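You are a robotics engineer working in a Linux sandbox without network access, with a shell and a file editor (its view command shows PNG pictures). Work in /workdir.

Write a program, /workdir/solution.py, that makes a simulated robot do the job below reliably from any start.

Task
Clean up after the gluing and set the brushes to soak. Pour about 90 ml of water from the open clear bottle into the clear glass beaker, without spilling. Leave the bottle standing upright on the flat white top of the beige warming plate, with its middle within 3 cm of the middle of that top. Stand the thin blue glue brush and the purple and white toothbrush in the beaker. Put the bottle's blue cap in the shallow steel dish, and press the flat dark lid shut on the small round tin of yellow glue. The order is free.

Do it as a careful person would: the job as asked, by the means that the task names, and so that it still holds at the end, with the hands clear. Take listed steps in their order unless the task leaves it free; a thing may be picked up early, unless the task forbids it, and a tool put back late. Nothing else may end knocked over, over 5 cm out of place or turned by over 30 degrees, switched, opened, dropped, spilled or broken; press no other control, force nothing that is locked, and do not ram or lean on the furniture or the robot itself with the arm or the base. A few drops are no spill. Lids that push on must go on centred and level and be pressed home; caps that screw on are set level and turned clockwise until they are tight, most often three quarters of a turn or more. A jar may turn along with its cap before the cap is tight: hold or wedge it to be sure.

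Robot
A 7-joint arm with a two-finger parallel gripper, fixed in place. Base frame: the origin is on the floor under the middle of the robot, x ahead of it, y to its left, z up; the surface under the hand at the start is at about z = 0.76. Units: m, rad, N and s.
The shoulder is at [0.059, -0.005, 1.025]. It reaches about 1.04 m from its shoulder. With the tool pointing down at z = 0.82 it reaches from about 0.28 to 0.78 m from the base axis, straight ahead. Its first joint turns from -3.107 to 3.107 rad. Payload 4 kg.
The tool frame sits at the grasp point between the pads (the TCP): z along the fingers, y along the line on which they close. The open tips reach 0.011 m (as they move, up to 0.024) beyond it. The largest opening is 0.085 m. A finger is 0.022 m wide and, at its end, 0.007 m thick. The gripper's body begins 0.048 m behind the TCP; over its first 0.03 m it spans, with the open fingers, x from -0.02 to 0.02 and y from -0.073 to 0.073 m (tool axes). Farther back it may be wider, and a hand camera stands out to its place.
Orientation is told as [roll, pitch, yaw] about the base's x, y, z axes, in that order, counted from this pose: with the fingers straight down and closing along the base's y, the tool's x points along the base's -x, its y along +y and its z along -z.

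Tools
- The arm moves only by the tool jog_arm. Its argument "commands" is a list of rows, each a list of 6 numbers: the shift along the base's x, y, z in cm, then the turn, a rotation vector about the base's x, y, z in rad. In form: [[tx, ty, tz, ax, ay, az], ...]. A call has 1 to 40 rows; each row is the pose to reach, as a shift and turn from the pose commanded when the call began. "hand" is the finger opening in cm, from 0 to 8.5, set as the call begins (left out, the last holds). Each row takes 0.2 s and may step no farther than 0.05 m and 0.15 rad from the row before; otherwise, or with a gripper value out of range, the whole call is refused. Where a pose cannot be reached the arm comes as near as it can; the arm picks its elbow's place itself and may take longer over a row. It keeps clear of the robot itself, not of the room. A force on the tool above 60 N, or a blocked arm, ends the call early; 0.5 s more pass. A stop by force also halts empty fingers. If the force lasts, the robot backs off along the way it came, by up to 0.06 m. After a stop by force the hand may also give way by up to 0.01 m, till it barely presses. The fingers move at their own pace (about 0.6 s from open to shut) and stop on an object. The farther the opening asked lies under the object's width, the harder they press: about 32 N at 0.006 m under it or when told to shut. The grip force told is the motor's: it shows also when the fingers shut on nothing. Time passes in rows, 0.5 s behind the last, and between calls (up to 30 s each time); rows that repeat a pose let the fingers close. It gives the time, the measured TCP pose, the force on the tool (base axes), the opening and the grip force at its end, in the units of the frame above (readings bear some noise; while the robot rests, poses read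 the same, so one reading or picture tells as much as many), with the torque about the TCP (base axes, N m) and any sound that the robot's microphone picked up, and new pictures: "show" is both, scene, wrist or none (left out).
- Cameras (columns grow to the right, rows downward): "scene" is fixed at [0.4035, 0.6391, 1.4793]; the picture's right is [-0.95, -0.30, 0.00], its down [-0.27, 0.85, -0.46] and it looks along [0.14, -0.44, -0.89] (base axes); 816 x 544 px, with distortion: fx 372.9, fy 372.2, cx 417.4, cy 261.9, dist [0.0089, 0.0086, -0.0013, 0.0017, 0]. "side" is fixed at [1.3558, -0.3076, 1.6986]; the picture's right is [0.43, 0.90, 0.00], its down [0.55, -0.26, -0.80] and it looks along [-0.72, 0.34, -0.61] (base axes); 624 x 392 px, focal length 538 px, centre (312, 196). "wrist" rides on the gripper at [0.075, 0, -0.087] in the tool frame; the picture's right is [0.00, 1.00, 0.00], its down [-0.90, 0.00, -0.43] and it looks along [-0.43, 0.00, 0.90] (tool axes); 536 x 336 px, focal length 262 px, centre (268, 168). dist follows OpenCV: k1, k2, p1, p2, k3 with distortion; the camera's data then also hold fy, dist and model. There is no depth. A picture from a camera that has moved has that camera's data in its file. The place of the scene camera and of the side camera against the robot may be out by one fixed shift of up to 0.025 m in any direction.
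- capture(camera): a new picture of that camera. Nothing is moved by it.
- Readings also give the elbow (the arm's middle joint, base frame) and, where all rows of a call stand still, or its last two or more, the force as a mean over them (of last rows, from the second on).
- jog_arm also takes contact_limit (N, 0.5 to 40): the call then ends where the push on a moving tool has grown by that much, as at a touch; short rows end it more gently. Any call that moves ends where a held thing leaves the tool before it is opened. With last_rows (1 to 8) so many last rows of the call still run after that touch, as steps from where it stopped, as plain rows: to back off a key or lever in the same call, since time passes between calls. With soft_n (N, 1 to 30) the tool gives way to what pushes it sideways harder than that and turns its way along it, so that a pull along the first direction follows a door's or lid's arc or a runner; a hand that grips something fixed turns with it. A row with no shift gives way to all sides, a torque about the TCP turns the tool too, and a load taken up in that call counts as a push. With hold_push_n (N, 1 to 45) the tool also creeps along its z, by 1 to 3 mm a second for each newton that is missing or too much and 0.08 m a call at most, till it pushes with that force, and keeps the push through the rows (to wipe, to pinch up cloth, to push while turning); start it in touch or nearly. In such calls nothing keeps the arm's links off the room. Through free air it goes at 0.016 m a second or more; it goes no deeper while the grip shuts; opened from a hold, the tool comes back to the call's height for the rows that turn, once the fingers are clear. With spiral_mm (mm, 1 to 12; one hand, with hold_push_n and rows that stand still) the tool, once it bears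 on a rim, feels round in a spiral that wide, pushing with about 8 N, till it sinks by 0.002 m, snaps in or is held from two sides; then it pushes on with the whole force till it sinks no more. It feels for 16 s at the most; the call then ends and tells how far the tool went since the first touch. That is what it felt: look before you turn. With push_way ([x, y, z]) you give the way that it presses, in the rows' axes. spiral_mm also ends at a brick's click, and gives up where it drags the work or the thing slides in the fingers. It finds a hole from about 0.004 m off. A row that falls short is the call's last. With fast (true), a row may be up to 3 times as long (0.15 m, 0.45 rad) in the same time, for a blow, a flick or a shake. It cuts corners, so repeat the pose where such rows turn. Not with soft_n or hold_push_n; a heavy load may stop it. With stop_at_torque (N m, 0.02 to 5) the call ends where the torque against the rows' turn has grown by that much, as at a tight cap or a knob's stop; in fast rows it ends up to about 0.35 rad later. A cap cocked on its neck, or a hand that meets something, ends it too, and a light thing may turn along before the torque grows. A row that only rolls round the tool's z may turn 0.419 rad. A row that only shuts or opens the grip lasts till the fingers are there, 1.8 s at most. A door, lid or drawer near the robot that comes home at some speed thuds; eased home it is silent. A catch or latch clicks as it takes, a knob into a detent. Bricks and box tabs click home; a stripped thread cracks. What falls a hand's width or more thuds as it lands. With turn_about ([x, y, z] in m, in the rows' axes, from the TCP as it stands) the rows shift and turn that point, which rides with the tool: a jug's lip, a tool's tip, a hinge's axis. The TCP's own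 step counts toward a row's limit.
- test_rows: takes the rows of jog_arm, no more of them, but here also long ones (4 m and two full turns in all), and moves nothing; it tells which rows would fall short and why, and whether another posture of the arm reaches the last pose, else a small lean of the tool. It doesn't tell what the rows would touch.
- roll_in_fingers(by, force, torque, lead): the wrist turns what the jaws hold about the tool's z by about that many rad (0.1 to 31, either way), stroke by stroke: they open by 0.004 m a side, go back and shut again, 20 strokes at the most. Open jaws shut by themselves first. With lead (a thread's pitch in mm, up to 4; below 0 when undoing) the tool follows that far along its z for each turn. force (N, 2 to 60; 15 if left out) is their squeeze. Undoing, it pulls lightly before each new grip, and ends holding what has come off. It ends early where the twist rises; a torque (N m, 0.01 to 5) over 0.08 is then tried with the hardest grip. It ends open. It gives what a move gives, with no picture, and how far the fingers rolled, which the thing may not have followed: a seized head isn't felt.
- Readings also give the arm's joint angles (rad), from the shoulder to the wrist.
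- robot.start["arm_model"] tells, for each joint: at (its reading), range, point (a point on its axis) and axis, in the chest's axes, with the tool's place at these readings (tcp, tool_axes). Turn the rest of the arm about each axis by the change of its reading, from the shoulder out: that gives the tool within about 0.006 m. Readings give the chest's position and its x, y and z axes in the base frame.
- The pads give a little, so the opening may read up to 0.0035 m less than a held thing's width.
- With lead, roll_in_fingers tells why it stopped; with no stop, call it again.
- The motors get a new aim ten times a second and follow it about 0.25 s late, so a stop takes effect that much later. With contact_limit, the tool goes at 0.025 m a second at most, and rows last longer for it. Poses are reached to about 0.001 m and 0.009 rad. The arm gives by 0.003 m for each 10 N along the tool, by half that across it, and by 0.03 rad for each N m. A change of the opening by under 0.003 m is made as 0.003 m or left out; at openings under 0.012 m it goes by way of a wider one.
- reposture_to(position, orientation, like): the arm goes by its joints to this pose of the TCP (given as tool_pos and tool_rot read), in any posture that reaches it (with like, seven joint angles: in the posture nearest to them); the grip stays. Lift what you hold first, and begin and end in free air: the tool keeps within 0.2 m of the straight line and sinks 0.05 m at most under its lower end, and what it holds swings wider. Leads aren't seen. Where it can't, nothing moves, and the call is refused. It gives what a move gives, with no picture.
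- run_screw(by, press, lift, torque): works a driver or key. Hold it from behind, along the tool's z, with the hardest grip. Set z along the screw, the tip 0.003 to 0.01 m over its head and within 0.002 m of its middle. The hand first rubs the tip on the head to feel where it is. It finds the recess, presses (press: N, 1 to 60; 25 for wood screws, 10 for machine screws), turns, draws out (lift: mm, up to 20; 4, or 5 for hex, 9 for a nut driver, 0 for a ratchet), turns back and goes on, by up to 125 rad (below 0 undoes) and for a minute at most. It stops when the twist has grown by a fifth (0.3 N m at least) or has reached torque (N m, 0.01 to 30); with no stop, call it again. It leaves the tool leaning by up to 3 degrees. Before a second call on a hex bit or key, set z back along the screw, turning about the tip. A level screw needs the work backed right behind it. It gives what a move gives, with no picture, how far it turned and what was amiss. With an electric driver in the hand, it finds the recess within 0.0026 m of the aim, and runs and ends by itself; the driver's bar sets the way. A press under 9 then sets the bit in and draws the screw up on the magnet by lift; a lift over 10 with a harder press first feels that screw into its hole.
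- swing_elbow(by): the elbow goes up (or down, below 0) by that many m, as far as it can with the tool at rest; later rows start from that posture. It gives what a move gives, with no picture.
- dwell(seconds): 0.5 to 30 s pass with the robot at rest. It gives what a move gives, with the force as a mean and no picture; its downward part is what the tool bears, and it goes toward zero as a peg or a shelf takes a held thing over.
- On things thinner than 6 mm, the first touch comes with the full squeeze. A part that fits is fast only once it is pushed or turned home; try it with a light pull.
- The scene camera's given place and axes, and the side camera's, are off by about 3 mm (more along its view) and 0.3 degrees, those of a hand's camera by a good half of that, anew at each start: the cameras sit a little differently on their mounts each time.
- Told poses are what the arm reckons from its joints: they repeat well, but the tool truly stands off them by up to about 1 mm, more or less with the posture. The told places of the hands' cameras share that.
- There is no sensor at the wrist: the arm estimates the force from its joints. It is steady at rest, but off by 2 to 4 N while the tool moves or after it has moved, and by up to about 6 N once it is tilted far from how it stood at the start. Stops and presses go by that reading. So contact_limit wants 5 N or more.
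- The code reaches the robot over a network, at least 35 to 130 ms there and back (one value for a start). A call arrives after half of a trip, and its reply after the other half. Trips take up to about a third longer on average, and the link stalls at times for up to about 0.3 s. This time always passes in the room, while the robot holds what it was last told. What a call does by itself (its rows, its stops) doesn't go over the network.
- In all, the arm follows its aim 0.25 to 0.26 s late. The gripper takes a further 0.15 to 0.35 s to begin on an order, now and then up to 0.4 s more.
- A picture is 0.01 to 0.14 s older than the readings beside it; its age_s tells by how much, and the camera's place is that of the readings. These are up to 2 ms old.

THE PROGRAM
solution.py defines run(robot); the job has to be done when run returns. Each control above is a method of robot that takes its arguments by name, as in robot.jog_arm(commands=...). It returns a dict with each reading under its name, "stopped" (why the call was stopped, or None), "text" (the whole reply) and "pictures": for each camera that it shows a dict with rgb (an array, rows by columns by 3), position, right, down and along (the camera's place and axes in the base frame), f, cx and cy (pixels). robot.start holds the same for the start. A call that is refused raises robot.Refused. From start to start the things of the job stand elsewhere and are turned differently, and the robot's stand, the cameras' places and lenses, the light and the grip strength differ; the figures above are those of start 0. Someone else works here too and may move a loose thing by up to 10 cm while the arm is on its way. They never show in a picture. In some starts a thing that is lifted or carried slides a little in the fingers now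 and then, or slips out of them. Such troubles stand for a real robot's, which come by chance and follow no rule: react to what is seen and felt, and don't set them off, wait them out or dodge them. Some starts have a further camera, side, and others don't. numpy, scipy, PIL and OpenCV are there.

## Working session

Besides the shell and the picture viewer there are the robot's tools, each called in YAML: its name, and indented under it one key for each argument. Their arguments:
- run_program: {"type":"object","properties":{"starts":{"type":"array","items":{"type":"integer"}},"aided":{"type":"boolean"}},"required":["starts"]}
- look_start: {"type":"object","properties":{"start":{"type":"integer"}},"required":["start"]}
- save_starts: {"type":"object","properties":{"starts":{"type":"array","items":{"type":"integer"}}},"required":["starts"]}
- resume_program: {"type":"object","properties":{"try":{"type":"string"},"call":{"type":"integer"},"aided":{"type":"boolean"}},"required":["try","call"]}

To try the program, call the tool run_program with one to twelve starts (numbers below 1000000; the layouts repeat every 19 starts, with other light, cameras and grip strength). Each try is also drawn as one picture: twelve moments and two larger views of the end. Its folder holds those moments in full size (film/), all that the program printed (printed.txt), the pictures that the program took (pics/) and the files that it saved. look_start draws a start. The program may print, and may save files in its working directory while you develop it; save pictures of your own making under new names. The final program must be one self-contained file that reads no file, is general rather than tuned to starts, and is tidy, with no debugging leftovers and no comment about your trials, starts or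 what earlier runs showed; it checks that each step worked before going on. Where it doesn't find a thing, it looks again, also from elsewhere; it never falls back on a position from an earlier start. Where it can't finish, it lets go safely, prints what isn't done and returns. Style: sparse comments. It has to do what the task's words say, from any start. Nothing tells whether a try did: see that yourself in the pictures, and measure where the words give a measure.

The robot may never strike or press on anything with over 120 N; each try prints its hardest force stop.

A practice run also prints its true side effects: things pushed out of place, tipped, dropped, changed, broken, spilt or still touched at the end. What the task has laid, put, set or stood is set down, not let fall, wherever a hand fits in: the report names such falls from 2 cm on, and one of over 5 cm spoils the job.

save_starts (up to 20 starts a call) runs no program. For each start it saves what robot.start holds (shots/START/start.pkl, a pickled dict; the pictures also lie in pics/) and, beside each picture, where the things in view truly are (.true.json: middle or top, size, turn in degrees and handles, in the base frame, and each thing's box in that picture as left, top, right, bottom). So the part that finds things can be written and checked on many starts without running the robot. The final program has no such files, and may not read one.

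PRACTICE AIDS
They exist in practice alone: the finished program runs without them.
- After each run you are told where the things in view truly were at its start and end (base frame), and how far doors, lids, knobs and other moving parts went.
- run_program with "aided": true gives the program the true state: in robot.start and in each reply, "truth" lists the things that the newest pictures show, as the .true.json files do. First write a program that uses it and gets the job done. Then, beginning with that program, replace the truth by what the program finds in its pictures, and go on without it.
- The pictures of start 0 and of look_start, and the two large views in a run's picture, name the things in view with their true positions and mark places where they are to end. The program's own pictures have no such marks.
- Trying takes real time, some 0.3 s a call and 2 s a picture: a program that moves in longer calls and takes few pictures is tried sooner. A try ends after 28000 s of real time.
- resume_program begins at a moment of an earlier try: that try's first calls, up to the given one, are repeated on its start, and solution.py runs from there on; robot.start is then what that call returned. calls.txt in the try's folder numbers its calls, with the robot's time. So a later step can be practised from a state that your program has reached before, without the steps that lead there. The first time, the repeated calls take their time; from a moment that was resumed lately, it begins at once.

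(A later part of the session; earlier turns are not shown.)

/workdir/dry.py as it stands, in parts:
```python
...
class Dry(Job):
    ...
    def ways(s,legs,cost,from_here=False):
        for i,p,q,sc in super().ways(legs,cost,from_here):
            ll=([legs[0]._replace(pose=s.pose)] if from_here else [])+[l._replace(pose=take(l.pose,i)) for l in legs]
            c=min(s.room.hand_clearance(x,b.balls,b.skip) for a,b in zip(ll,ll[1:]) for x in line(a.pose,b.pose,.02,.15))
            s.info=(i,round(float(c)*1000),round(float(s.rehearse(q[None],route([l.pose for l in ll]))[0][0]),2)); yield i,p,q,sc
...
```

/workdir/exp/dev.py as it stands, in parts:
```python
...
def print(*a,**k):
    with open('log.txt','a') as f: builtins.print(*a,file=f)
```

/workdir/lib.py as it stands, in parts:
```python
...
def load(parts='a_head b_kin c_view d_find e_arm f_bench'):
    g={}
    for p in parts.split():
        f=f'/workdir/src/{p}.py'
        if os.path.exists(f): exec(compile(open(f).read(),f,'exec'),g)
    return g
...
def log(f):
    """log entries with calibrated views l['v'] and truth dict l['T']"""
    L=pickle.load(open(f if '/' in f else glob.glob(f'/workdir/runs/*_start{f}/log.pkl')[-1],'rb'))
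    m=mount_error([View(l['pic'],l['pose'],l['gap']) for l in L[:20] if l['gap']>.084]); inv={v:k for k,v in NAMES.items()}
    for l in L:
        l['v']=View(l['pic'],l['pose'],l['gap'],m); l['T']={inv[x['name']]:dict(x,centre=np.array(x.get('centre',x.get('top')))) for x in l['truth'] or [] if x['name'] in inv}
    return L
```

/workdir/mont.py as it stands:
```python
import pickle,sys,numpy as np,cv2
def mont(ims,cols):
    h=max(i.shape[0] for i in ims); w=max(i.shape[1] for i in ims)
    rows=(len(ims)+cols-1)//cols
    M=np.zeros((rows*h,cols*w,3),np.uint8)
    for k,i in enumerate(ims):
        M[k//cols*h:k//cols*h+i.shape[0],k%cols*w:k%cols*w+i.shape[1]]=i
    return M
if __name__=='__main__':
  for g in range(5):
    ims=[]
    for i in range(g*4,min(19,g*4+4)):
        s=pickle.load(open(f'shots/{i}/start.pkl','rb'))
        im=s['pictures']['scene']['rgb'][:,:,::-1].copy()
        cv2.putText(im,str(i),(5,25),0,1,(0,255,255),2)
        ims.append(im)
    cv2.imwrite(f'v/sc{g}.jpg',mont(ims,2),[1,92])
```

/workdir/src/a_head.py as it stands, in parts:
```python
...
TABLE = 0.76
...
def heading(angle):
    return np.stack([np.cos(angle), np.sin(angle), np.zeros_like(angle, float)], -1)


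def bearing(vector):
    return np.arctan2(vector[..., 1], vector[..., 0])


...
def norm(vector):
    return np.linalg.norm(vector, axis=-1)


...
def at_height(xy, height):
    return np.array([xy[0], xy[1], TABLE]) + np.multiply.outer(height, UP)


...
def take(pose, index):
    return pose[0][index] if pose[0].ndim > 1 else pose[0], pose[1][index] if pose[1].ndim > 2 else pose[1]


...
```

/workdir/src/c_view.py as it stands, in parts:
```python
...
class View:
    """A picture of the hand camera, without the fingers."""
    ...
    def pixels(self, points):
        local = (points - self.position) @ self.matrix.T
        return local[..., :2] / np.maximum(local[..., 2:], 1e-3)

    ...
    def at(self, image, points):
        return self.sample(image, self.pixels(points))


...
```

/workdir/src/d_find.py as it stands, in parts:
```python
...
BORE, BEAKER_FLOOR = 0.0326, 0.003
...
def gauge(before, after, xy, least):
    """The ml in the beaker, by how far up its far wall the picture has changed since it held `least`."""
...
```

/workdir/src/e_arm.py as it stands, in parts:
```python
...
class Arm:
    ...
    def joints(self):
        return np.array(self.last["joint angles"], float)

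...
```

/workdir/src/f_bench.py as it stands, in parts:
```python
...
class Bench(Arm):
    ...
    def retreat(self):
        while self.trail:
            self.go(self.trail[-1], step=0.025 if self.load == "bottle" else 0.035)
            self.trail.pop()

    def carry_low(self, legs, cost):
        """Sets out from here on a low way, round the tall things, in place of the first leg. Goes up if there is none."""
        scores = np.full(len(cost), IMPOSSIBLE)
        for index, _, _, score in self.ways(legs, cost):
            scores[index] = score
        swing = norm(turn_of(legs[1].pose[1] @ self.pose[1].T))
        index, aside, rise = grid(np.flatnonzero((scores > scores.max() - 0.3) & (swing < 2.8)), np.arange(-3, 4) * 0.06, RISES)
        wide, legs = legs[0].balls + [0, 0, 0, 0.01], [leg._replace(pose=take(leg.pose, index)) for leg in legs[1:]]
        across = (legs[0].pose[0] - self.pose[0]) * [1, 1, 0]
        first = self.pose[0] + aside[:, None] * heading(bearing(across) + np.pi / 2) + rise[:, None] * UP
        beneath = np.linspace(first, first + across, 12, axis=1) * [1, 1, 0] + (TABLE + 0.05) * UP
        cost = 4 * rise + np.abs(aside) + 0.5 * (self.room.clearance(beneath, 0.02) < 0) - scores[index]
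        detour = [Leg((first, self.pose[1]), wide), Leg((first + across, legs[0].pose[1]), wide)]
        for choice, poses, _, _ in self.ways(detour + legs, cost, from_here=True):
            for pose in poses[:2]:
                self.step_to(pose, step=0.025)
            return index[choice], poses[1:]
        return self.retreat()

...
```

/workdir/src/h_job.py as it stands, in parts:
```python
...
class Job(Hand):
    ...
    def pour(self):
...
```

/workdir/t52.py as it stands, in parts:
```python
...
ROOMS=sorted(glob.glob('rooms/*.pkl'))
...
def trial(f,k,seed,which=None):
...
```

```bash
cd /workdir && cat > t61.py <<'EOF'
exec(open('t52.py').read().split("if __name__")[0])
old=Dry.carry_low
def cl(s,legs,cost):
    sc={i:x for i,_,_,x in s.ways(legs,cost)}
    print('here',s.pose[0].round(3),'head',bearing(s.pose[1][:,0]).round(2),'lean',np.arccos(-s.pose[1][2,2]).round(2),s.joints.round(2),'lid',s.spots['lid'].xy.round(3),'tin',s.spots['tin'].xy.round(3),'pot',s.spots['pot'].xy.round(3))
    for i,x in list(sc.items())[:12]: p=take(legs[1].pose,i); print(i,round(x,2),p[0].round(3),bearing(p[1][:,0]).round(2))
    r=old(s,legs,cost); print(r is not None); return r
Dry.carry_low=cl
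for f in sys.argv[1:]: print(trial(f'rooms/{f}.pkl',None,0,'l'))
EOF
python3 t61.py 126 119 132 120 121
```

```text
here [0.45  0.19  0.842] head -0.79 lean 0.3 [ 0.7   0.54  0.06  1.93  0.44  0.68 -1.78] lid [0.451 0.19 ] tin [0.659 0.193] pot [0.555 0.187]
27 1.14 [0.708 0.145 0.85 ] 2.36
24 0.97 [0.694 0.134 0.85 ] 2.09
25 0.83 [0.696 0.13  0.886] 2.09
26 0.68 [0.698 0.126 0.922] 2.09
11 0.42 [0.605 0.138 0.922] 0.79
False
126(L12) None 0 None l20
here [0.451 0.29  0.842] head -0.79 lean 0.3 [ 0.85  0.66  0.03  1.69  0.38  0.84 -1.86] lid [0.452 0.289] tin [0.645 0.516] pot [0.556 0.288]
13 0.73 [0.609 0.453 0.886] 1.05
14 0.72 [0.606 0.449 0.922] 1.05
11 0.38 [0.59  0.461 0.922] 0.79
8 0.37 [0.578 0.477 0.922] 0.52
5 0.37 [0.57  0.496 0.922] 0.26
2 0.31 [0.568 0.516 0.922] -0.0
True
119(L5) None 0 None l1
here [0.5   0.191 0.842] head -0.79 lean 0.3 [ 0.63  0.61  0.05  1.79  0.41  0.72 -1.68] lid [0.5  0.19] tin [0.7   0.434] pot [0.605 0.188]
1 0.99 [0.627 0.434 0.886] -0.0
16 0.98 [0.681 0.364 0.886] 1.31
13 0.97 [0.663 0.371 0.886] 1.05
70 0.95 [0.629 0.453 0.886] -0.26
2 0.85 [0.622 0.434 0.922] -0.0
17 0.84 [0.68  0.359 0.922] 1.31
14 0.83 [0.661 0.367 0.922] 1.05
71 0.81 [0.625 0.454 0.922] -0.26
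15 0.75 [0.682 0.368 0.85 ] 1.31
4 0.67 [0.629 0.415 0.886] 0.26
10 0.64 [0.648 0.383 0.886] 0.79
7 0.6 [0.637 0.398 0.886] 0.52
True
132(L18) None 0 None l5
here [0.448 0.242 0.843] head -0.79 lean 0.6 [ 0.98  0.68  0.06  1.83  0.75  0.89 -2.28] lid [0.45 0.24] tin [0.658 0.191] pot [0.555 0.238]
18 1.38 [0.658 0.105 0.827] 1.57
19 1.24 [0.658 0.09  0.86 ] 1.57
21 1.24 [0.681 0.108 0.827] 1.83
15 1.16 [0.636 0.108 0.827] 1.31
24 1.12 [0.701 0.116 0.827] 2.09
22 1.09 [0.685 0.093 0.86 ] 1.83
20 1.08 [0.658 0.075 0.893] 1.57
16 1.02 [0.632 0.093 0.86 ] 1.31
23 0.94 [0.688 0.079 0.893] 1.83
17 0.88 [0.628 0.079 0.893] 1.31
12 0.71 [0.615 0.116 0.827] 1.05
13 0.57 [0.608 0.103 0.86 ] 1.05
True
120(L6) None 0 None l24
here [ 0.497 -0.21   0.843] head -0.79 lean 0.4 [-0.23  0.51  0.16  2.07  0.42  0.22 -0.82] lid [ 0.498 -0.211] tin [0.769 0.024] pot [ 0.603 -0.212]
0 1.39 [0.694 0.024 0.843] -0.0
3 1.39 [0.696 0.005 0.843] 0.26
66 1.39 [0.704 0.061 0.843] -0.52
60 1.39 [0.731 0.089 0.843] -1.05
63 1.39 [0.716 0.077 0.843] -0.79
69 1.39 [0.696 0.043 0.843] -0.26
12 1.39 [ 0.731 -0.041  0.843] 1.05
9 1.39 [ 0.716 -0.029  0.843] 0.79
6 1.39 [ 0.704 -0.014  0.843] 0.52
15 1.37 [ 0.749 -0.048  0.843] 1.31
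57 1.34 [0.749 0.096 0.843] -1.31
61 1.25 [0.727 0.096 0.878] -1.05
True
121(L7) None 0 None l26
```

```bash
cd /workdir && sed -i 's/(swing < 2.8)/(swing < 3.0)/' src/f_bench.py && python3 t61.py 126 | tail -2; ls rooms | sed 's/.pkl//' | awk '$1%19==12'
```

```text
True
126(L12) None 0 None l11
126
50001
```

```bash
cd /workdir && cat > t62.py <<'EOF'
exec(open('t52.py').read().split("if __name__")[0])
old=Dry.carry_low
def cl(s,legs,cost):
    if Dry.high: return s.retreat()
    r=old(s,legs,cost); s.rep.append('HIGH' if r is None else f'low{s.info[1]}'); return r
Dry.carry_low=cl
seed,count=int(sys.argv[1]),int(sys.argv[2])
names=['tin','lid','cap','dish','tin']
for n in range(seed,seed+count):
    rng=np.random.default_rng(n); f=ROOMS[rng.integers(len(ROOMS))]
    Dry.high=False; Dry.rep=[]; a=trial(f,names[n%5],n); Dry.high=True; b=trial(f,names[n%5],n)
    print(a,Dry.rep,'| before',b.split()[-1],flush=True)
EOF
(timeout 560 python3 t62.py 0 30 > o1.txt 2>&1 &) ; timeout 560 python3 t62.py 100 30 > o2.txt 2>&1; sleep 5; cat o1.txt o2.txt
```

```text
50007(L18) tin 0 [0.143 0.641] l21 ['low16'] | before l21
129(L15) lid 1 [-0.088  0.312] l31 ['low20'] | before l31
50006(L17) cap 2 [-0.083  0.603] c22 ['low22'] | before c22
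50005(L16) dish 3 [-0.117  0.482] c13 ['low22'] | before c13
50002(L13) tin 4 [0.159 0.259] l25 ['low22'] | before l25
50001(L12) tin 5 [0.196 0.242] l20 ['low13'] | before l20
128(L14) lid 6 [-0.087  0.378] l28 ['low27'] | before l28
50010(L2) cap 7 [-0.003  0.504] c13 ['low19'] | before c13
50002(L13) dish 8 [-0.047  0.445] c28 ['low22'] | before c28
127(L13) tin 9 [0.233 0.358] l20 ['low14'] | before l20
50004(L15) tin 10 [0.274 0.567] l22 ['low24'] | before l22
118(L4) lid 11 [-0.021  0.354] l25 ['low11'] | before l25
138(L5) cap 12 [-0.096  0.589] c23 ['low22'] | before c23
50008(L0) dish 13 [-0.063  0.457] c30 ['low22'] | before c30
118(L4) tin 14 [0.167 0.485] l20 ['low16'] | before l20
50009(L1) tin 15 [0.248 0.185] l20 ['low25'] | before l20
131(L17) lid 16 [-0.082  0.352] l25 ['low19'] | before l25
50003(L14) cap 17 [-0.017  0.626] c51 ['low22'] | before c30
50008(L0) dish 18 [-0.124  0.368] c30 ['low22'] | before c25
134(L1) tin 19 [0.273 0.231] l23 ['low22'] | before l23
50008(L0) tin 20 [0.167 0.308] l15 ['low14'] | before l14
123(L9) lid 21 [-0.021  0.396] l20 ['low16'] | before l16
50004(L15) cap 22 [-0.05  0.61] c29 ['low22'] | before c29
115(L1) dish 23 [-0.264  0.488] c26 ['low22'] | before c26
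126(L12) tin 24 [0.242 0.371] l20 ['low20'] | before l20
130(L16) tin 25 [0.322 0.48 ] l22 ['low16'] | before l22
50007(L18) lid 26 [-0.008  0.388] l0 ['low7'] | before l0
114(L0) cap 27 [-0.013  0.525] c28 ['low22'] | before c26
50000(L11) dish 28 [-0.042  0.434] c29 ['low22'] | before c29
50009(L1) tin 29 [0.171 0.257] l20 ['low13'] | before l20
50004(L15) tin 100 [0.176 0.42 ] l21 ['low14'] | before l21
124(L10) lid 101 [-0.096  0.296] l26 ['low25'] | before l26
128(L14) cap 102 [-0.109  0.522] c16 ['low22'] | before c16
132(L18) dish 103 [-0.14   0.382] c34 ['low22'] | before c30
50002(L13) tin 104 [0.224 0.182] l25 ['low27'] | before l25
123(L9) tin 105 [0.248 0.266] l15 ['low17'] | before l15
132(L18) lid 106 [-0.025  0.376] l1 ['low8'] | before l1
117(L3) cap 107 [-0.054  0.638] c26 ['low22'] | before c26
114(L0) dish 108 [-0.142  0.472] c30 ['low22'] | before c30
132(L18) tin 109 [0.194 0.504] l21 ['low26'] | before l21
134(L1) tin 110 [0.218 0.329] l20 ['low15'] | before l20
129(L15) lid 111 [-0.023  0.363] l16 ['low20'] | before l16
120(L6) cap 112 [-0.03   0.568] c35 ['low22'] | before c30
123(L9) dish 113 [-0.128  0.363] c23 ['low22'] | before c23
119(L5) tin 114 [0.199 0.612] l18 ['low17'] | before l18
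138(L5) tin 115 [0.237 0.544] l22 ['low17'] | before l22
121(L7) lid 116 [-0.144  0.311] l29 ['low39'] | before l29
118(L4) cap 117 [-0.014  0.628] c39 ['low22'] | before c30
126(L12) dish 118 [-0.163  0.42 ] c34 ['low22'] | before c23
128(L14) tin 119 [0.239 0.451] l18 ['low25'] | before l18
124(L10) tin 120 [0.299 0.298] l19 ['low16'] | before l19
122(L8) lid 121 [-0.108  0.277] l31 ['low48'] | before l31
50007(L18) cap 122 [-0.025  0.63 ] c33 ['low22'] | before c30
114(L0) dish 123 [-0.036  0.457] c29 ['low22'] | before c29
50008(L0) tin 124 [0.242 0.21 ] l27 ['low10'] | before l27
128(L14) tin 125 [0.158 0.551] l10 ['low16'] | before l10
123(L9) lid 126 [-0.058  0.397] l22 ['low25'] | before l13
130(L16) cap 127 [-0.055  0.592] c31 ['low22'] | before c30
50002(L13) dish 128 [-0.134  0.363] c33 ['low22'] | before c30
132(L18) tin 129 [0.16  0.627] l22 ['low28'] | before l22
```

```bash
cd /workdir; python3 sm.py 020 | cut -c1-200 | grep -v '^   '; cat t53.py; cat t58.py; cat lib.py
```

```text
60001 L18 G 75.0 87.5 | stir 2.7 [19.5] | F 0.95 | lid 1 snap  | grip 41.5 ['[-0.8  2.7 -3.3]']
60009 L7 G 50.0 82.0 93.5 | stir 2.9 [36.7] | F 0.93 | lid 1 snap  | grip 20.8 ['[-0.4 -0.2  0.1]']
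61000 L10 G 66.5 89.5 | stir 3.3 [30.9] | F 0.96 | lid 1 snap  | grip 27.8 ['[-0.  -1.8  3.4]']
61001 L11 G 70.0 90.0 | stir 1.9 [9.2] | F 0.94 | lid 1 snap  | grip 21.8 ['[0.4 2.6 0. ]']
61002 L12 G 64.0 87.5 | stir 2.5 [14.6] | F 0.96 | lid 0   | grip 30.8 ['[ 0.3  2.4 -0.7]']
61003 L13 G 60.0 90.0 | stir 2.3 [14.0] | F 0.9 | lid 1 snap  | grip 41.1 ['[ 0.4 -0.1  1.8]']
61004 L14 G 74.0 94.0 | stir 2.1 [6.5] | F 0.91 | lid 1 snap  | grip 35.4 ['[ 0.7  0.8 -1.3]']
61005 L15 G 67.5 92.5 | stir 2.2 [16.5] | F 0.91 | lid 1 snap  | grip 36.5 ['[-1.2  2.3 -0.2]']
61006 L16 G 96.5 | stir 5.5 [52.6] | F 0.96 | lid 1 snap  | grip 32.5 ['[-0.1 -0.6  2.1]']
61007 L17 G 60.5 92.0 | stir 1.8 [20.2] | F 0.97 | lid 1 snap  | grip 27.1 ['[-0.6 -1.9  0.7]']
61008 L18 G 78.5 95.5 | stir 2.8 [35.4] | F 0.9 | lid 1 snap  | grip 24.3 ['[ 1.8 -0.6 -3.5]']
61009 L0 G 0.0 67.0 89.0 | stir 3.8 [5.6, 49.9] | F 0.98 | lid 1 snap  | grip 21.9 ['[-0.5  1.2  0.5]']
from lib import *
from mont import mont
ims=[]
for s in sys.argv[1:]:
    L=log(s)
    for l in L:
        if 'closeup' not in l['tag']: continue
        v=l['v']; c=l['T']['beaker']['centre'][:2]
        p=v.pixels(at_height(c,.035)[None])[0]; k=4; w,h=70,55
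        x0,y0=int(p[0])-w,int(p[1])-h
        im=cv2.warpAffine(l['pic']['rgb'][:,:,::-1],np.float32([[k,0,-k*x0+(k-1)/2],[0,k,-k*y0+(k-1)/2]]),(2*w*k,2*h*k),flags=cv2.INTER_CUBIC)
        for ml,col in (80,(0,0,255)),(90,(0,255,0)),(100,(255,0,0)):
            z=BEAKER_FLOOR+ml*1e-6/(np.pi*BORE**2)
            b=bearing(at_height(c,0)-v.position)
            for a in (0,np.pi,0.8,np.pi+.8):
                pts=at_height(c,z)+BORE*heading(b+a+np.linspace(-.08,.08,3))
                q=(v.pixels(pts)-[x0,y0])*k+(k-1)/2
                cv2.polylines(im,[np.int32(q*8)],False,col,1,cv2.LINE_AA,3)
        cv2.putText(im,s,(5,20),0,.6,(0,255,255),1); ims.append(im)
        break
cv2.imwrite('v/s.jpg',mont(ims,3),[1,93])
from lib import *
from mont import mont
s=sys.argv[1]; L=log(s); ims=[]
for i in map(int,sys.argv[2:]):
    l=L[i]; v=l['v']; held=l['held']; new=fit_bottle(v,l['pose'],held); im=np.uint8(v.rgb[:,:,::-1]).copy()
    for h,col in (held,(0,255,0)),(new,(0,0,255)):
        if h:
            for r,z in (.0184,.136),(.035,.088):
                for p in v.pixels(placed(compose(l['pose'],h),circle(r,z))): cv2.circle(im,tuple(np.int32(p).tolist()),1,col,-1)
    print(i,l['tag'],new and ((1000*(placed(new,.136*UP)-placed(held,.136*UP))@CAMERA_AXES.T).round(1),turn_of(new[1]@held[1].T).round(2))); ims.append(im)
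cv2.imwrite('v/s.jpg',mont(ims,3),[1,93])
import pickle,glob,os,sys,time
import numpy as np
def load(parts='a_head b_kin c_view d_find e_arm f_bench'):
    g={}
    for p in parts.split():
        f=f'/workdir/src/{p}.py'
        if os.path.exists(f): exec(compile(open(f).read(),f,'exec'),g)
    return g
G=load(); globals().update({k:v for k,v in G.items() if not k.startswith('__')})
NAMES=dict(bottle='rinse bottle',beaker='lab beaker',cap='cap',dish='screw dish',tin='tin of ultraviolet glue',lid='glue tin lid',pot='tool pot',plate='warming plate')
NAMES.update({'glue brush':'glue brush','toothbrush':'toothbrush'})
def scan(f,n=None):
    L=pickle.load(open(f,'rb'))[:n]; T={}
    for l in L:
        for x in l['truth'] or []: T.setdefault(x['name'],dict(x,centre=x.get('centre',x.get('top'))))
    return [View(l['pic'],l['pose'],l['gap']) for l in L],{k:T[v] for k,v in NAMES.items() if v in T}
SCANS=sorted(glob.glob('/workdir/runs/009_*/log.pkl'))
OLD=sorted(glob.glob('/workdir/runs/007_*/log.pkl'))
def log(f):
    """log entries with calibrated views l['v'] and truth dict l['T']"""
    L=pickle.load(open(f if '/' in f else glob.glob(f'/workdir/runs/*_start{f}/log.pkl')[-1],'rb'))
    m=mount_error([View(l['pic'],l['pose'],l['gap']) for l in L[:20] if l['gap']>.084]); inv={v:k for k,v in NAMES.items()}
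    for l in L:
        l['v']=View(l['pic'],l['pose'],l['gap'],m); l['T']={inv[x['name']]:dict(x,centre=np.array(x.get('centre',x.get('top')))) for x in l['truth'] or [] if x['name'] in inv}
    return L
```

```bash
cd /workdir && python3 t53.py 61000 61001 61003 61005 61006 61008 61009 60009 60001
```

```text
Traceback (most recent call last):
  File "/workdir/t53.py", line 5, in <module>
    L=log(s)
  File "/workdir/lib.py", line 22, in log
    m=mount_error([View(l['pic'],l['pose'],l['gap']) for l in L[:20] if l['gap']>.084]); inv={v:k for k,v in NAMES.items()}
  File "/workdir/src/d_find.py", line 280, in mount_error
    picture, pose, gap = views[0].shot
                         ~~~~~^^^
IndexError: list index out of range
```

View /workdir/v/s.jpg

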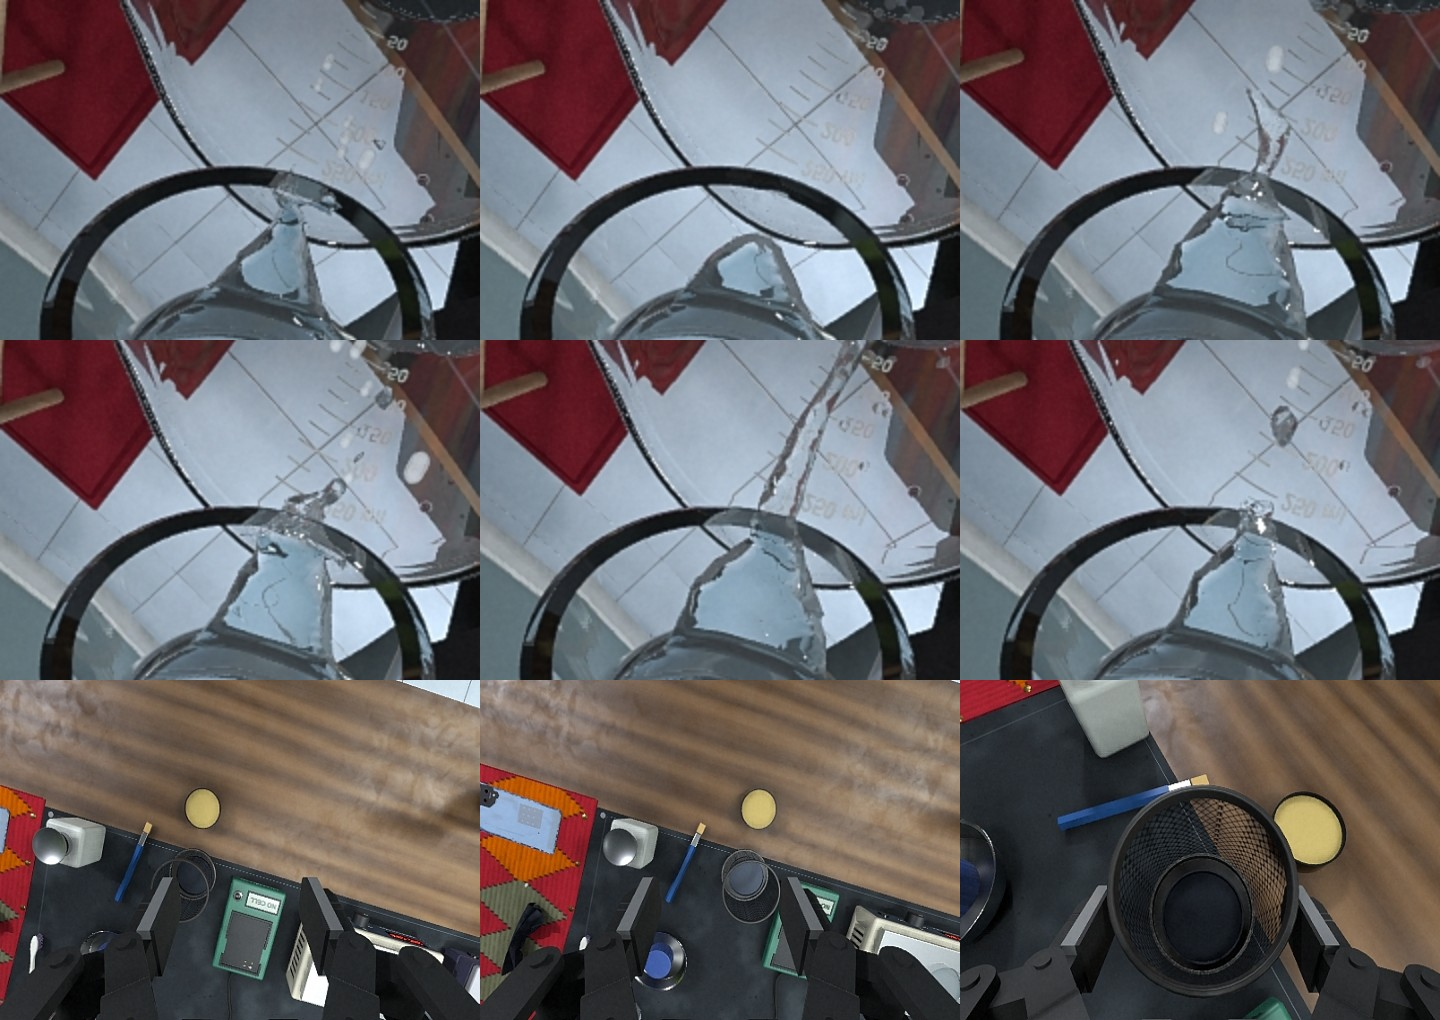

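```bash
cd /workdir && sed -i "s|glob.glob(f'/workdir/runs/\*_start{f}/log.pkl')\[-1\]|sorted(glob.glob(f'/workdir/runs/*_start{f}/log.pkl'))[-1]|" lib.py && python3 t53.py 61000 61001 61003 61005 61006 61008 61009 60009 60001
```

```text
(no output)
```

View /workdir/v/s.jpg

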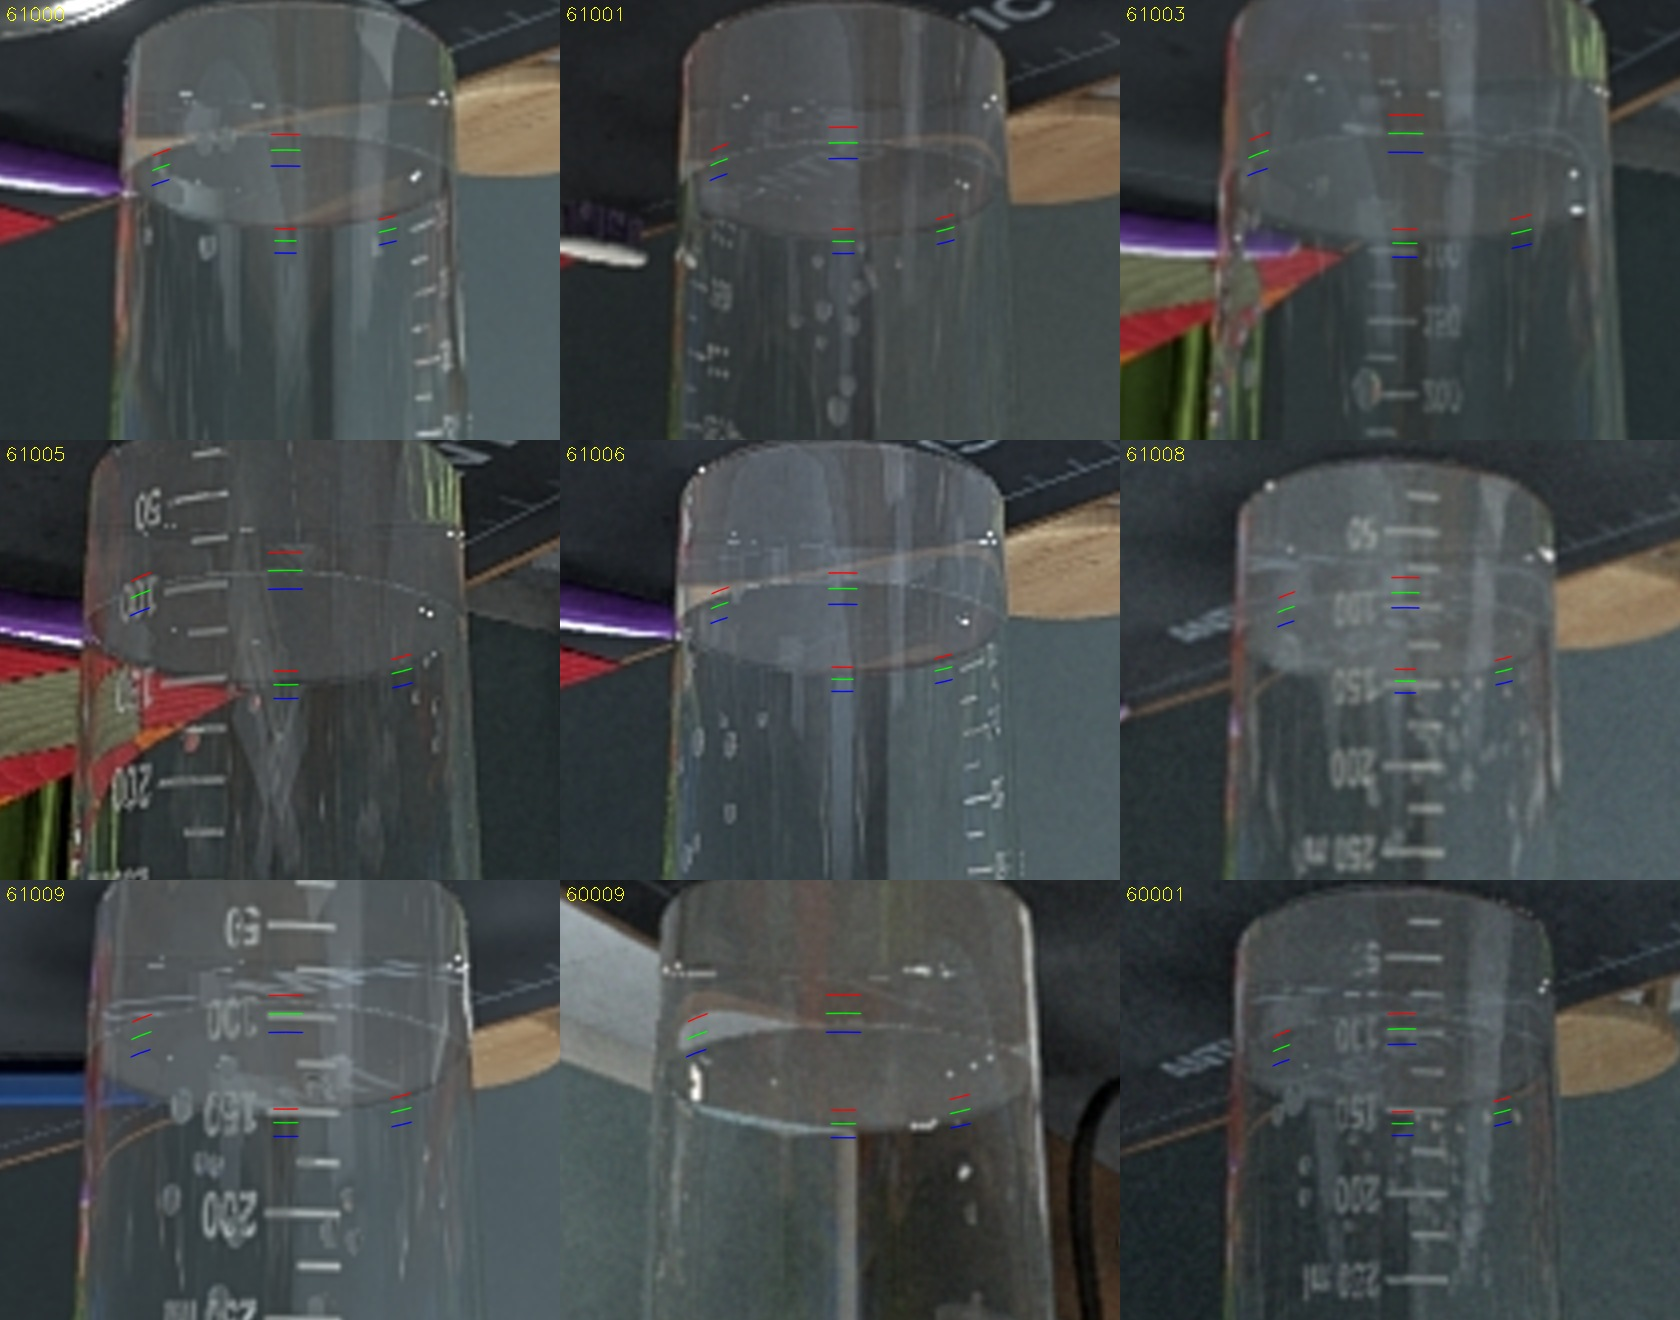

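```bash
cd /workdir && cat > t63.py <<'EOF'
"""collect close-ups, gauge pairs and flow pairs of runs 017/020 -> pour.pkl"""
from lib import *
import re
out={}
for f in sorted(glob.glob('runs/01[467]_start*/log.pkl')+glob.glob('runs/02*_start*/log.pkl')):
    s=f.split('/')[1]
    try: L=log(f)
    except Exception as e: print(s,e); continue
    txt=open(f[:-3]+'txt').read()
    def pack(l): return dict(pic=dict(l['pic'],rgb=np.uint8(l['pic']['rgb'])),pose=l['pose'],gap=l['gap'],mount=(l['v'].position-l['pic']['position'])@l['pose'][1],held=l['held'],spots=l['spots'],T=l['T'].get('beaker',{}).get('centre'),TB=l['T'].get('bottle'),tag=l['tag'],t=l['t'])
    g=[(int(i),float(v)) for i,v in re.findall(r'gauge (\d+) (\S+)',txt)]
    if not g: continue
    st=[(int(i),float(v)) for i,v in re.findall(r'stirring (\d+) (\S+)',txt)]
    b=max(i for i in range(g[0][0]) if L[i]['tag'].startswith('confirm') and L[i]['load']=='bottle')
    out[s]=dict(close=[pack(l) for l in L if 'closeup' in l['tag']],before=pack(L[b]),after=[(pack(L[i]),v) for i,v in g],flow=[(pack(L[i-1]),pack(L[i]),v) for i,v in st],txt=txt,first=[pack(l) for l in L if l['tag'].startswith('watch/pour_some')])
    print(s,len(out[s]['close']),g,len(st),flush=True)
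pickle.dump(out,open('pour.pkl','wb'))
EOF
python3 t63.py; ls -la pour.pkl
```

```text
014_start114 0 [(51, 72.5), (53, 84.0)] 13
014_start116 0 [(49, 61.5), (51, 92.0)] 12
014_start117 0 [(53, 93.5)] 14
014_start118 0 [(49, 71.0), (51, 83.5)] 12
014_start119 0 [(57, 67.5), (59, 83.5)] 12
014_start120 0 [(53, 83.0), (55, 85.5)] 14
014_start121 0 [(53, 78.0), (55, 80.5), (57, 84.5)] 14
016_start123 0 [(51, 77.0), (53, 76.0), (55, 85.0), (57, 89.5)] 13
016_start126 0 [(51, 94.0)] 13
016_start127 0 [(49, 61.0), (51, 97.0)] 12
016_start128 0 [(51, 67.5), (53, 94.0)] 13
016_start129 0 [(49, 70.0), (51, 92.0)] 12
016_start130 0 [(53, 98.5)] 14
016_start131 0 [(51, 62.0), (53, 95.0)] 13
016_start132 0 [(51, 61.5), (53, 87.5)] 13
016_start134 0 [(51, 89.0)] 13
016_start138 0 [(55, 115.5)] 15
017_start50000 2 [(51, 64.0), (53, 88.5)] 13
017_start50001 2 [(51, 61.0), (53, 92.0)] 13
017_start50002 2 [(51, 58.0), (53, 91.0)] 13
017_start50003 2 [(53, 77.5), (55, 90.5)] 14
017_start50004 2 [(51, 64.5), (53, 90.0)] 13
017_start50005 2 [(53, 84.0), (55, 88.0)] 14
017_start50006 2 [(51, 62.5), (53, 91.0)] 13
017_start50008 2 [(31, 0.0), (61, 71.5), (63, 92.0)] 17
017_start50009 2 [(51, 74.0), (53, 90.5)] 13
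017_start50010 2 [(51, 71.0), (53, 90.5)] 13
017_start50011 2 [(47, 54.5), (49, 87.5)] 11
020_start60001 2 [(61, 75.0), (63, 87.5)] 14
020_start60009 2 [(49, 50.0), (51, 82.0), (53, 93.5)] 12
020_start61000 2 [(49, 66.5), (51, 89.5)] 12
020_start61001 2 [(53, 70.0), (55, 90.0)] 14
020_start61002 2 [(53, 64.0), (55, 87.5)] 14
020_start61003 2 [(51, 60.0), (53, 90.0)] 13
020_start61004 2 [(53, 74.0), (55, 94.0)] 14
020_start61005 2 [(51, 67.5), (53, 92.5)] 13
020_start61006 2 [(55, 96.5)] 15
020_start61007 2 [(57, 60.5), (59, 92.0)] 12
020_start61008 2 [(53, 78.5), (55, 95.5)] 14
020_start61009 2 [(41, 0.0), (69, 67.0), (71, 89.0)] 21
-rw-r--r-- 1 agent agent 697868796 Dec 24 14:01 pour.pkl
```

```bash
cd /workdir && cat > pl.py <<'EOF'
from lib import *
from mont import mont
D=pickle.load(open('pour.pkl','rb'))
def vw(p): return View(p['pic'],p['pose'],p['gap'],p['mount'])
def zof(ml): return BEAKER_FLOOR+np.asarray(ml)*1e-6/(np.pi*BORE**2)
def unroll(v,xy,ml,side=0,half=1.0,n=100,r=BORE):
    a=bearing(at_height(xy,0.)-v.position)+side+np.linspace(-half,half,n)
    return v.at(v.rgb,at_height(xy,zof(ml))[:,None]+r*heading(a))
EOF
cat > t64.py <<'EOF'
from pl import *
ml=np.arange(115,64.9,-.5); ims=[]; res={}
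for s,d in D.items():
    if not d['close']: continue
    row=[]; est=[]
    for c in d['close']:
        v=vw(c); xy=c['T'][:2]
        for side in 0,np.pi:
            u=unroll(v,xy,ml,side,1.1 if side==0 else .9,90); g=np.log(u.mean(-1)+10)
            d1=ndimage.gaussian_filter1d(g,2.5,0,order=1); d2=ndimage.gaussian_filter1d(g,2.5,0,order=2)
            e=np.median(np.abs(d1),1) if side==0 else np.median(-d2,1)
            est.append(ml[6:-6][np.argmax(e[6:-6])])
            k=g-ndimage.gaussian_filter1d(g,14,0); im=cv2.cvtColor(np.uint8(np.clip(128+k*900,0,255)),cv2.COLOR_GRAY2BGR); im=cv2.resize(im,None,fx=1,fy=2)
            for m,col in (80,(0,0,255)),(90,(0,255,0)),(100,(255,0,0)): y=int((115-m)*4); im[y,:6]=col; im[y,-6:]=col
            row.append(np.pad(im,((0,0),(0,3),(0,0))))
    im=np.pad(np.hstack(row),((0,6),(0,8),(0,0))); cv2.putText(im,f"{s[9:]} g{d['after'][-1][1]}",(3,14),0,.5,(0,255,255),1); ims.append(im)
    print(s,d['after'][-1][1],est)
cv2.imwrite('v/s.jpg',mont(ims,4),[1,93])
EOF
python3 t64.py
```

```text
017_start50000 88.5 [np.float64(80.0), np.float64(85.5), np.float64(84.0), np.float64(81.0)]
017_start50001 92.0 [np.float64(80.5), np.float64(83.0), np.float64(83.0), np.float64(85.5)]
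017_start50002 91.0 [np.float64(90.0), np.float64(93.0), np.float64(96.0), np.float64(90.5)]
017_start50003 90.5 [np.float64(80.5), np.float64(80.0), np.float64(80.5), np.float64(78.5)]
017_start50004 90.0 [np.float64(78.5), np.float64(80.5), np.float64(76.5), np.float64(79.5)]
017_start50005 88.0 [np.float64(78.5), np.float64(81.5), np.float64(82.0), np.float64(85.0)]
017_start50006 91.0 [np.float64(83.0), np.float64(87.0), np.float64(81.0), np.float64(82.5)]
017_start50008 92.0 [np.float64(75.0), np.float64(81.0), np.float64(76.5), np.float64(82.0)]
017_start50009 90.5 [np.float64(85.0), np.float64(88.0), np.float64(88.0), np.float64(82.0)]
017_start50010 90.5 [np.float64(80.0), np.float64(81.0), np.float64(85.5), np.float64(82.5)]
017_start50011 87.5 [np.float64(77.0), np.float64(77.0), np.float64(76.0), np.float64(79.5)]
020_start60001 87.5 [np.float64(76.0), np.float64(80.5), np.float64(78.0), np.float64(82.5)]
020_start60009 93.5 [np.float64(96.5), np.float64(95.0), np.float64(88.5), np.float64(90.5)]
020_start61000 89.5 [np.float64(75.5), np.float64(77.5), np.float64(81.0), np.float64(84.0)]
020_start61001 90.0 [np.float64(83.0), np.float64(89.0), np.float64(85.5), np.float64(84.5)]
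020_start61002 87.5 [np.float64(93.0), np.float64(96.0), np.float64(92.5), np.float64(96.0)]
020_start61003 90.0 [np.float64(87.0), np.float64(90.5), np.float64(93.0), np.float64(87.0)]
020_start61004 94.0 [np.float64(87.5), np.float64(87.0), np.float64(89.0), np.float64(88.5)]
020_start61005 92.5 [np.float64(86.5), np.float64(92.5), np.float64(85.0), np.float64(90.5)]
020_start61006 96.5 [np.float64(80.5), np.float64(83.5), np.float64(87.0), np.float64(90.0)]
020_start61007 92.0 [np.float64(88.5), np.float64(91.5), np.float64(91.5), np.float64(87.5)]
020_start61008 95.5 [np.float64(90.0), np.float64(91.0), np.float64(88.0), np.float64(91.0)]
020_start61009 89.0 [np.float64(82.5), np.float64(84.5), np.float64(84.5), np.float64(88.5)]
```

View /workdir/v/s.jpg

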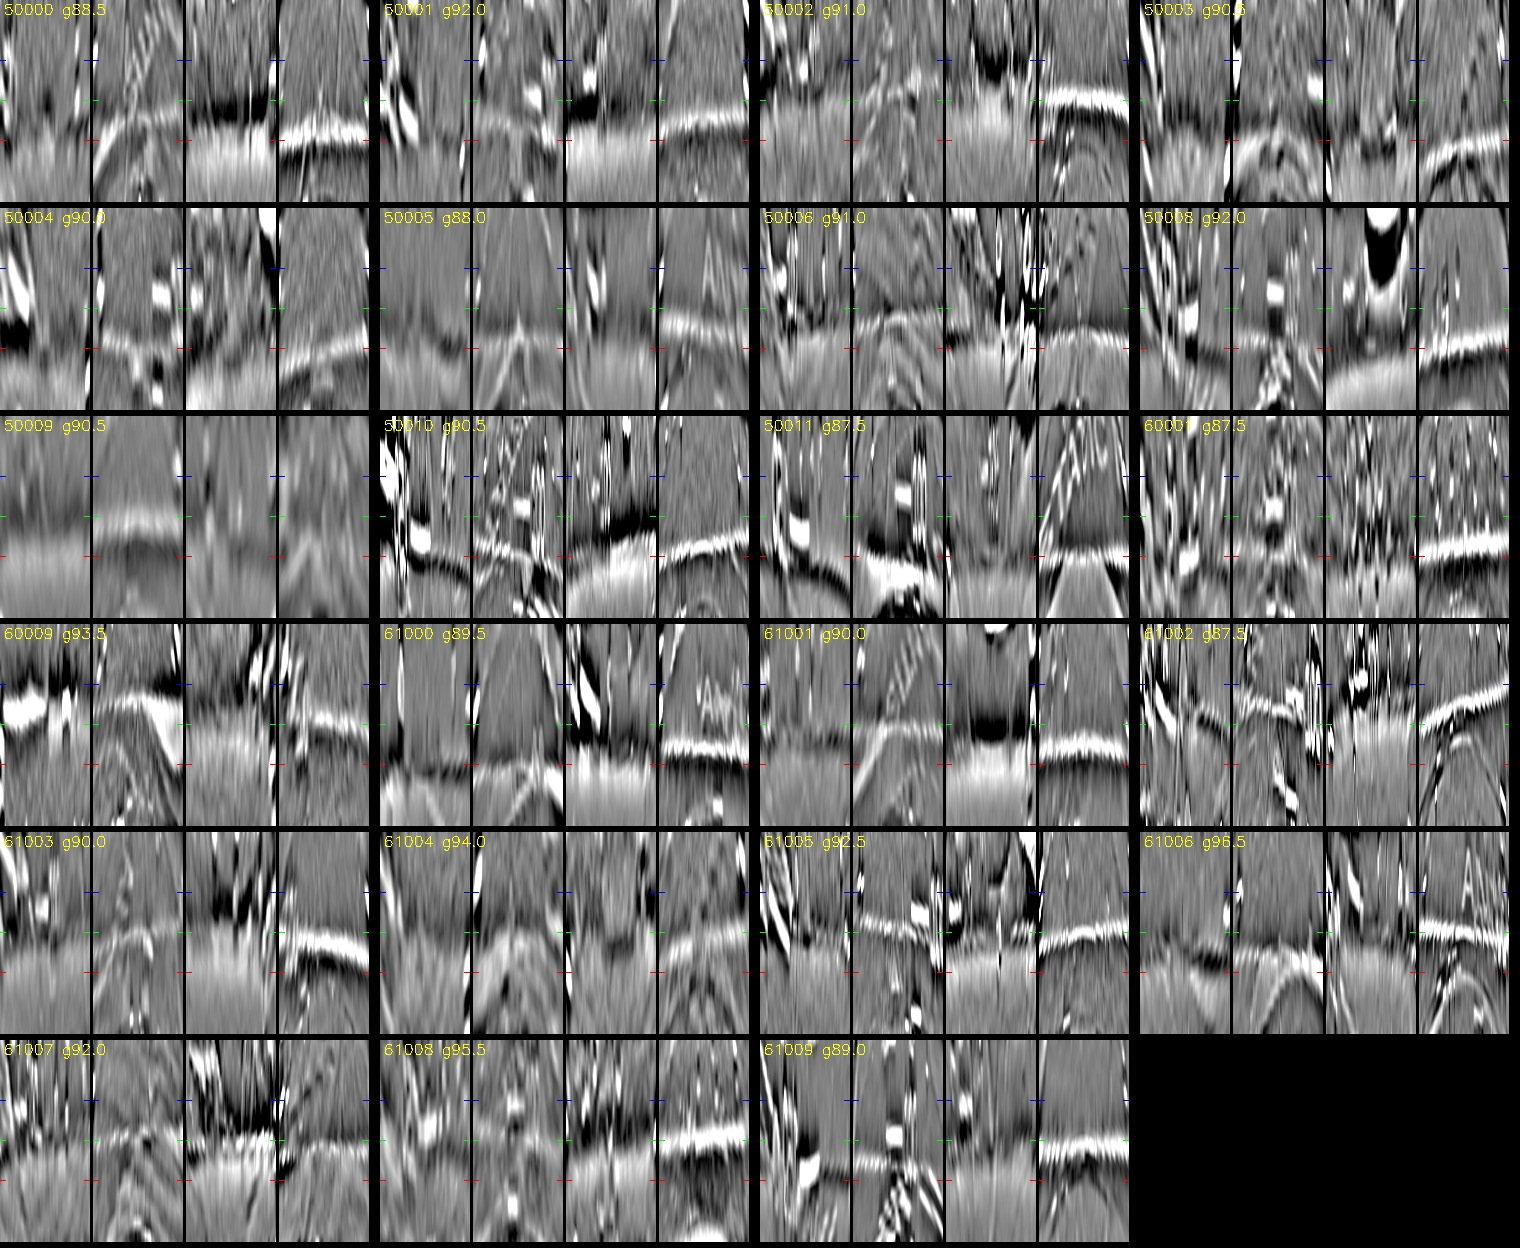

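```bash
cd /workdir && cat > t65.py <<'EOF'
from pl import *
ml=np.arange(115,64.9,-.5); G={}
for s,d in D.items():
    if not d['close']: continue
    est=[]
    for c in d['close']:
        v=vw(c); xy=c['T'][:2]
        for side in 0,np.pi:
            g=np.log(unroll(v,xy,ml,side,1.1 if side==0 else .9,90).mean(-1)+10)
            e=np.median(np.abs(ndimage.gaussian_filter1d(g,2.5,0,order=1)),1) if side==0 else np.median(-ndimage.gaussian_filter1d(g,2.5,0,order=2),1)
            est.append(ml[6:-6][np.argmax(e[6:-6])])
    G[s]=dict(true=np.mean(est)+3.3,before=d['before'],after=d['after'],close=d['close'])
pickle.dump(G,open('gauge2.pkl','wb'))
ims=[]
for s,d in G.items():
    a,g=d['after'][-1]; b=vw(d['before']); v=vw(a); xy=a['spots']['beaker'][0]; T=d['close'][0]['T'][:2]
    way=heading(bearing(at_height(xy,0.)-v.position))[:2]
    g1=gauge(b,v,xy,0); g2=gauge(b,v,T,0); dep=np.degrees(np.arctan2(v.position[2]-TABLE-.03,norm(xy+BORE*way-v.position[:2])))
    print(s,'true %.1f'%d['true'],'err %.1f'%(g1-d['true']),'err(true xy) %.1f'%(g2-d['true']),'xy err along %.1f'%(1000*(xy-T)@way),'dep %.0f'%dep,v.pixels(at_height(xy,.03)[None])[0].round(),'f',round(v.focal))
    m=np.arange(140,39.9,-.5); u=[unroll(x,xy,m,0,1.2,100,BORE+.0007) for x in (b,v)]
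    u.append(np.repeat(norm(u[1]-u[0])[...,None]*4,3,-1)); im=np.uint8(np.clip(np.hstack(u)[...,::-1]*1.4,0,255)).copy()
    for x,col in (d['true']-3.3,(0,255,0)),(g1,(0,0,255)): y=int((140-x)*2); im[y,200:212]=col; im[y,-12:]=col
    im=np.pad(im,((0,5),(0,5),(0,0))); cv2.putText(im,s[9:],(3,14),0,.5,(0,255,255),1); ims.append(im)
cv2.imwrite('v/s.jpg',mont(ims,5),[1,93])
EOF
python3 t65.py
```

```text
017_start50000 true 85.9 err -0.9 err(true xy) -4.4 xy err along -0.9 dep 53 [103. 165.] f 262
017_start50001 true 86.3 err 2.7 err(true xy) -8.8 xy err along -2.4 dep 53 [102. 165.] f 262
017_start50002 true 95.7 err -8.2 err(true xy) -2.2 xy err along 2.0 dep 53 [437. 167.] f 262
017_start50003 true 83.2 err 3.8 err(true xy) -4.7 xy err along -0.9 dep 53 [433. 171.] f 262
017_start50004 true 82.0 err 5.0 err(true xy) 13.0 xy err along 1.8 dep 53 [434. 169.] f 262
017_start50005 true 85.0 err -0.0 err(true xy) 3.0 xy err along 0.7 dep 53 [435. 168.] f 262
017_start50006 true 86.7 err 1.3 err(true xy) -1.2 xy err along -0.3 dep 52 [438. 168.] f 262
017_start50008 true 81.9 err 7.1 err(true xy) -6.4 xy err along -3.0 dep 53 [ 99. 169.] f 262
017_start50009 true 89.0 err -2.0 err(true xy) -15.5 xy err along -3.2 dep 53 [432. 168.] f 262
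017_start50010 true 85.5 err 2.0 err(true xy) -9.0 xy err along -3.0 dep 53 [ 98. 166.] f 262
017_start50011 true 80.7 err 3.3 err(true xy) -4.7 xy err along -1.7 dep 53 [103. 168.] f 262
020_start60001 true 82.5 err 5.0 err(true xy) -5.5 xy err along -2.6 dep 53 [102. 165.] f 262
020_start60009 true 95.9 err -2.4 err(true xy) 2.1 xy err along 0.6 dep 53 [438. 168.] f 262
020_start61000 true 82.8 err 6.7 err(true xy) 13.2 xy err along 1.4 dep 52 [437. 171.] f 262
020_start61001 true 88.8 err 1.2 err(true xy) -9.3 xy err along -1.4 dep 53 [ 99. 166.] f 262
020_start61002 true 97.7 err -10.2 err(true xy) -9.2 xy err along -0.3 dep 53 [437. 164.] f 262
020_start61003 true 92.7 err -2.7 err(true xy) -0.2 xy err along 1.0 dep 53 [437. 167.] f 262
020_start61004 true 91.3 err 2.7 err(true xy) -6.8 xy err along -2.2 dep 53 [435. 168.] f 262
020_start61005 true 91.9 err 0.6 err(true xy) 11.6 xy err along 2.0 dep 52 [439. 165.] f 262
020_start61006 true 88.5 err 8.0 err(true xy) -0.5 xy err along -2.3 dep 53 [100. 169.] f 262
020_start61007 true 93.0 err -1.0 err(true xy) -3.0 xy err along -0.5 dep 52 [439. 172.] f 262
020_start61008 true 93.3 err 2.2 err(true xy) 3.7 xy err along 0.2 dep 53 [ 98. 171.] f 262
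020_start61009 true 88.3 err 0.7 err(true xy) -4.3 xy err along -1.1 dep 52 [ 98. 168.] f 262
```

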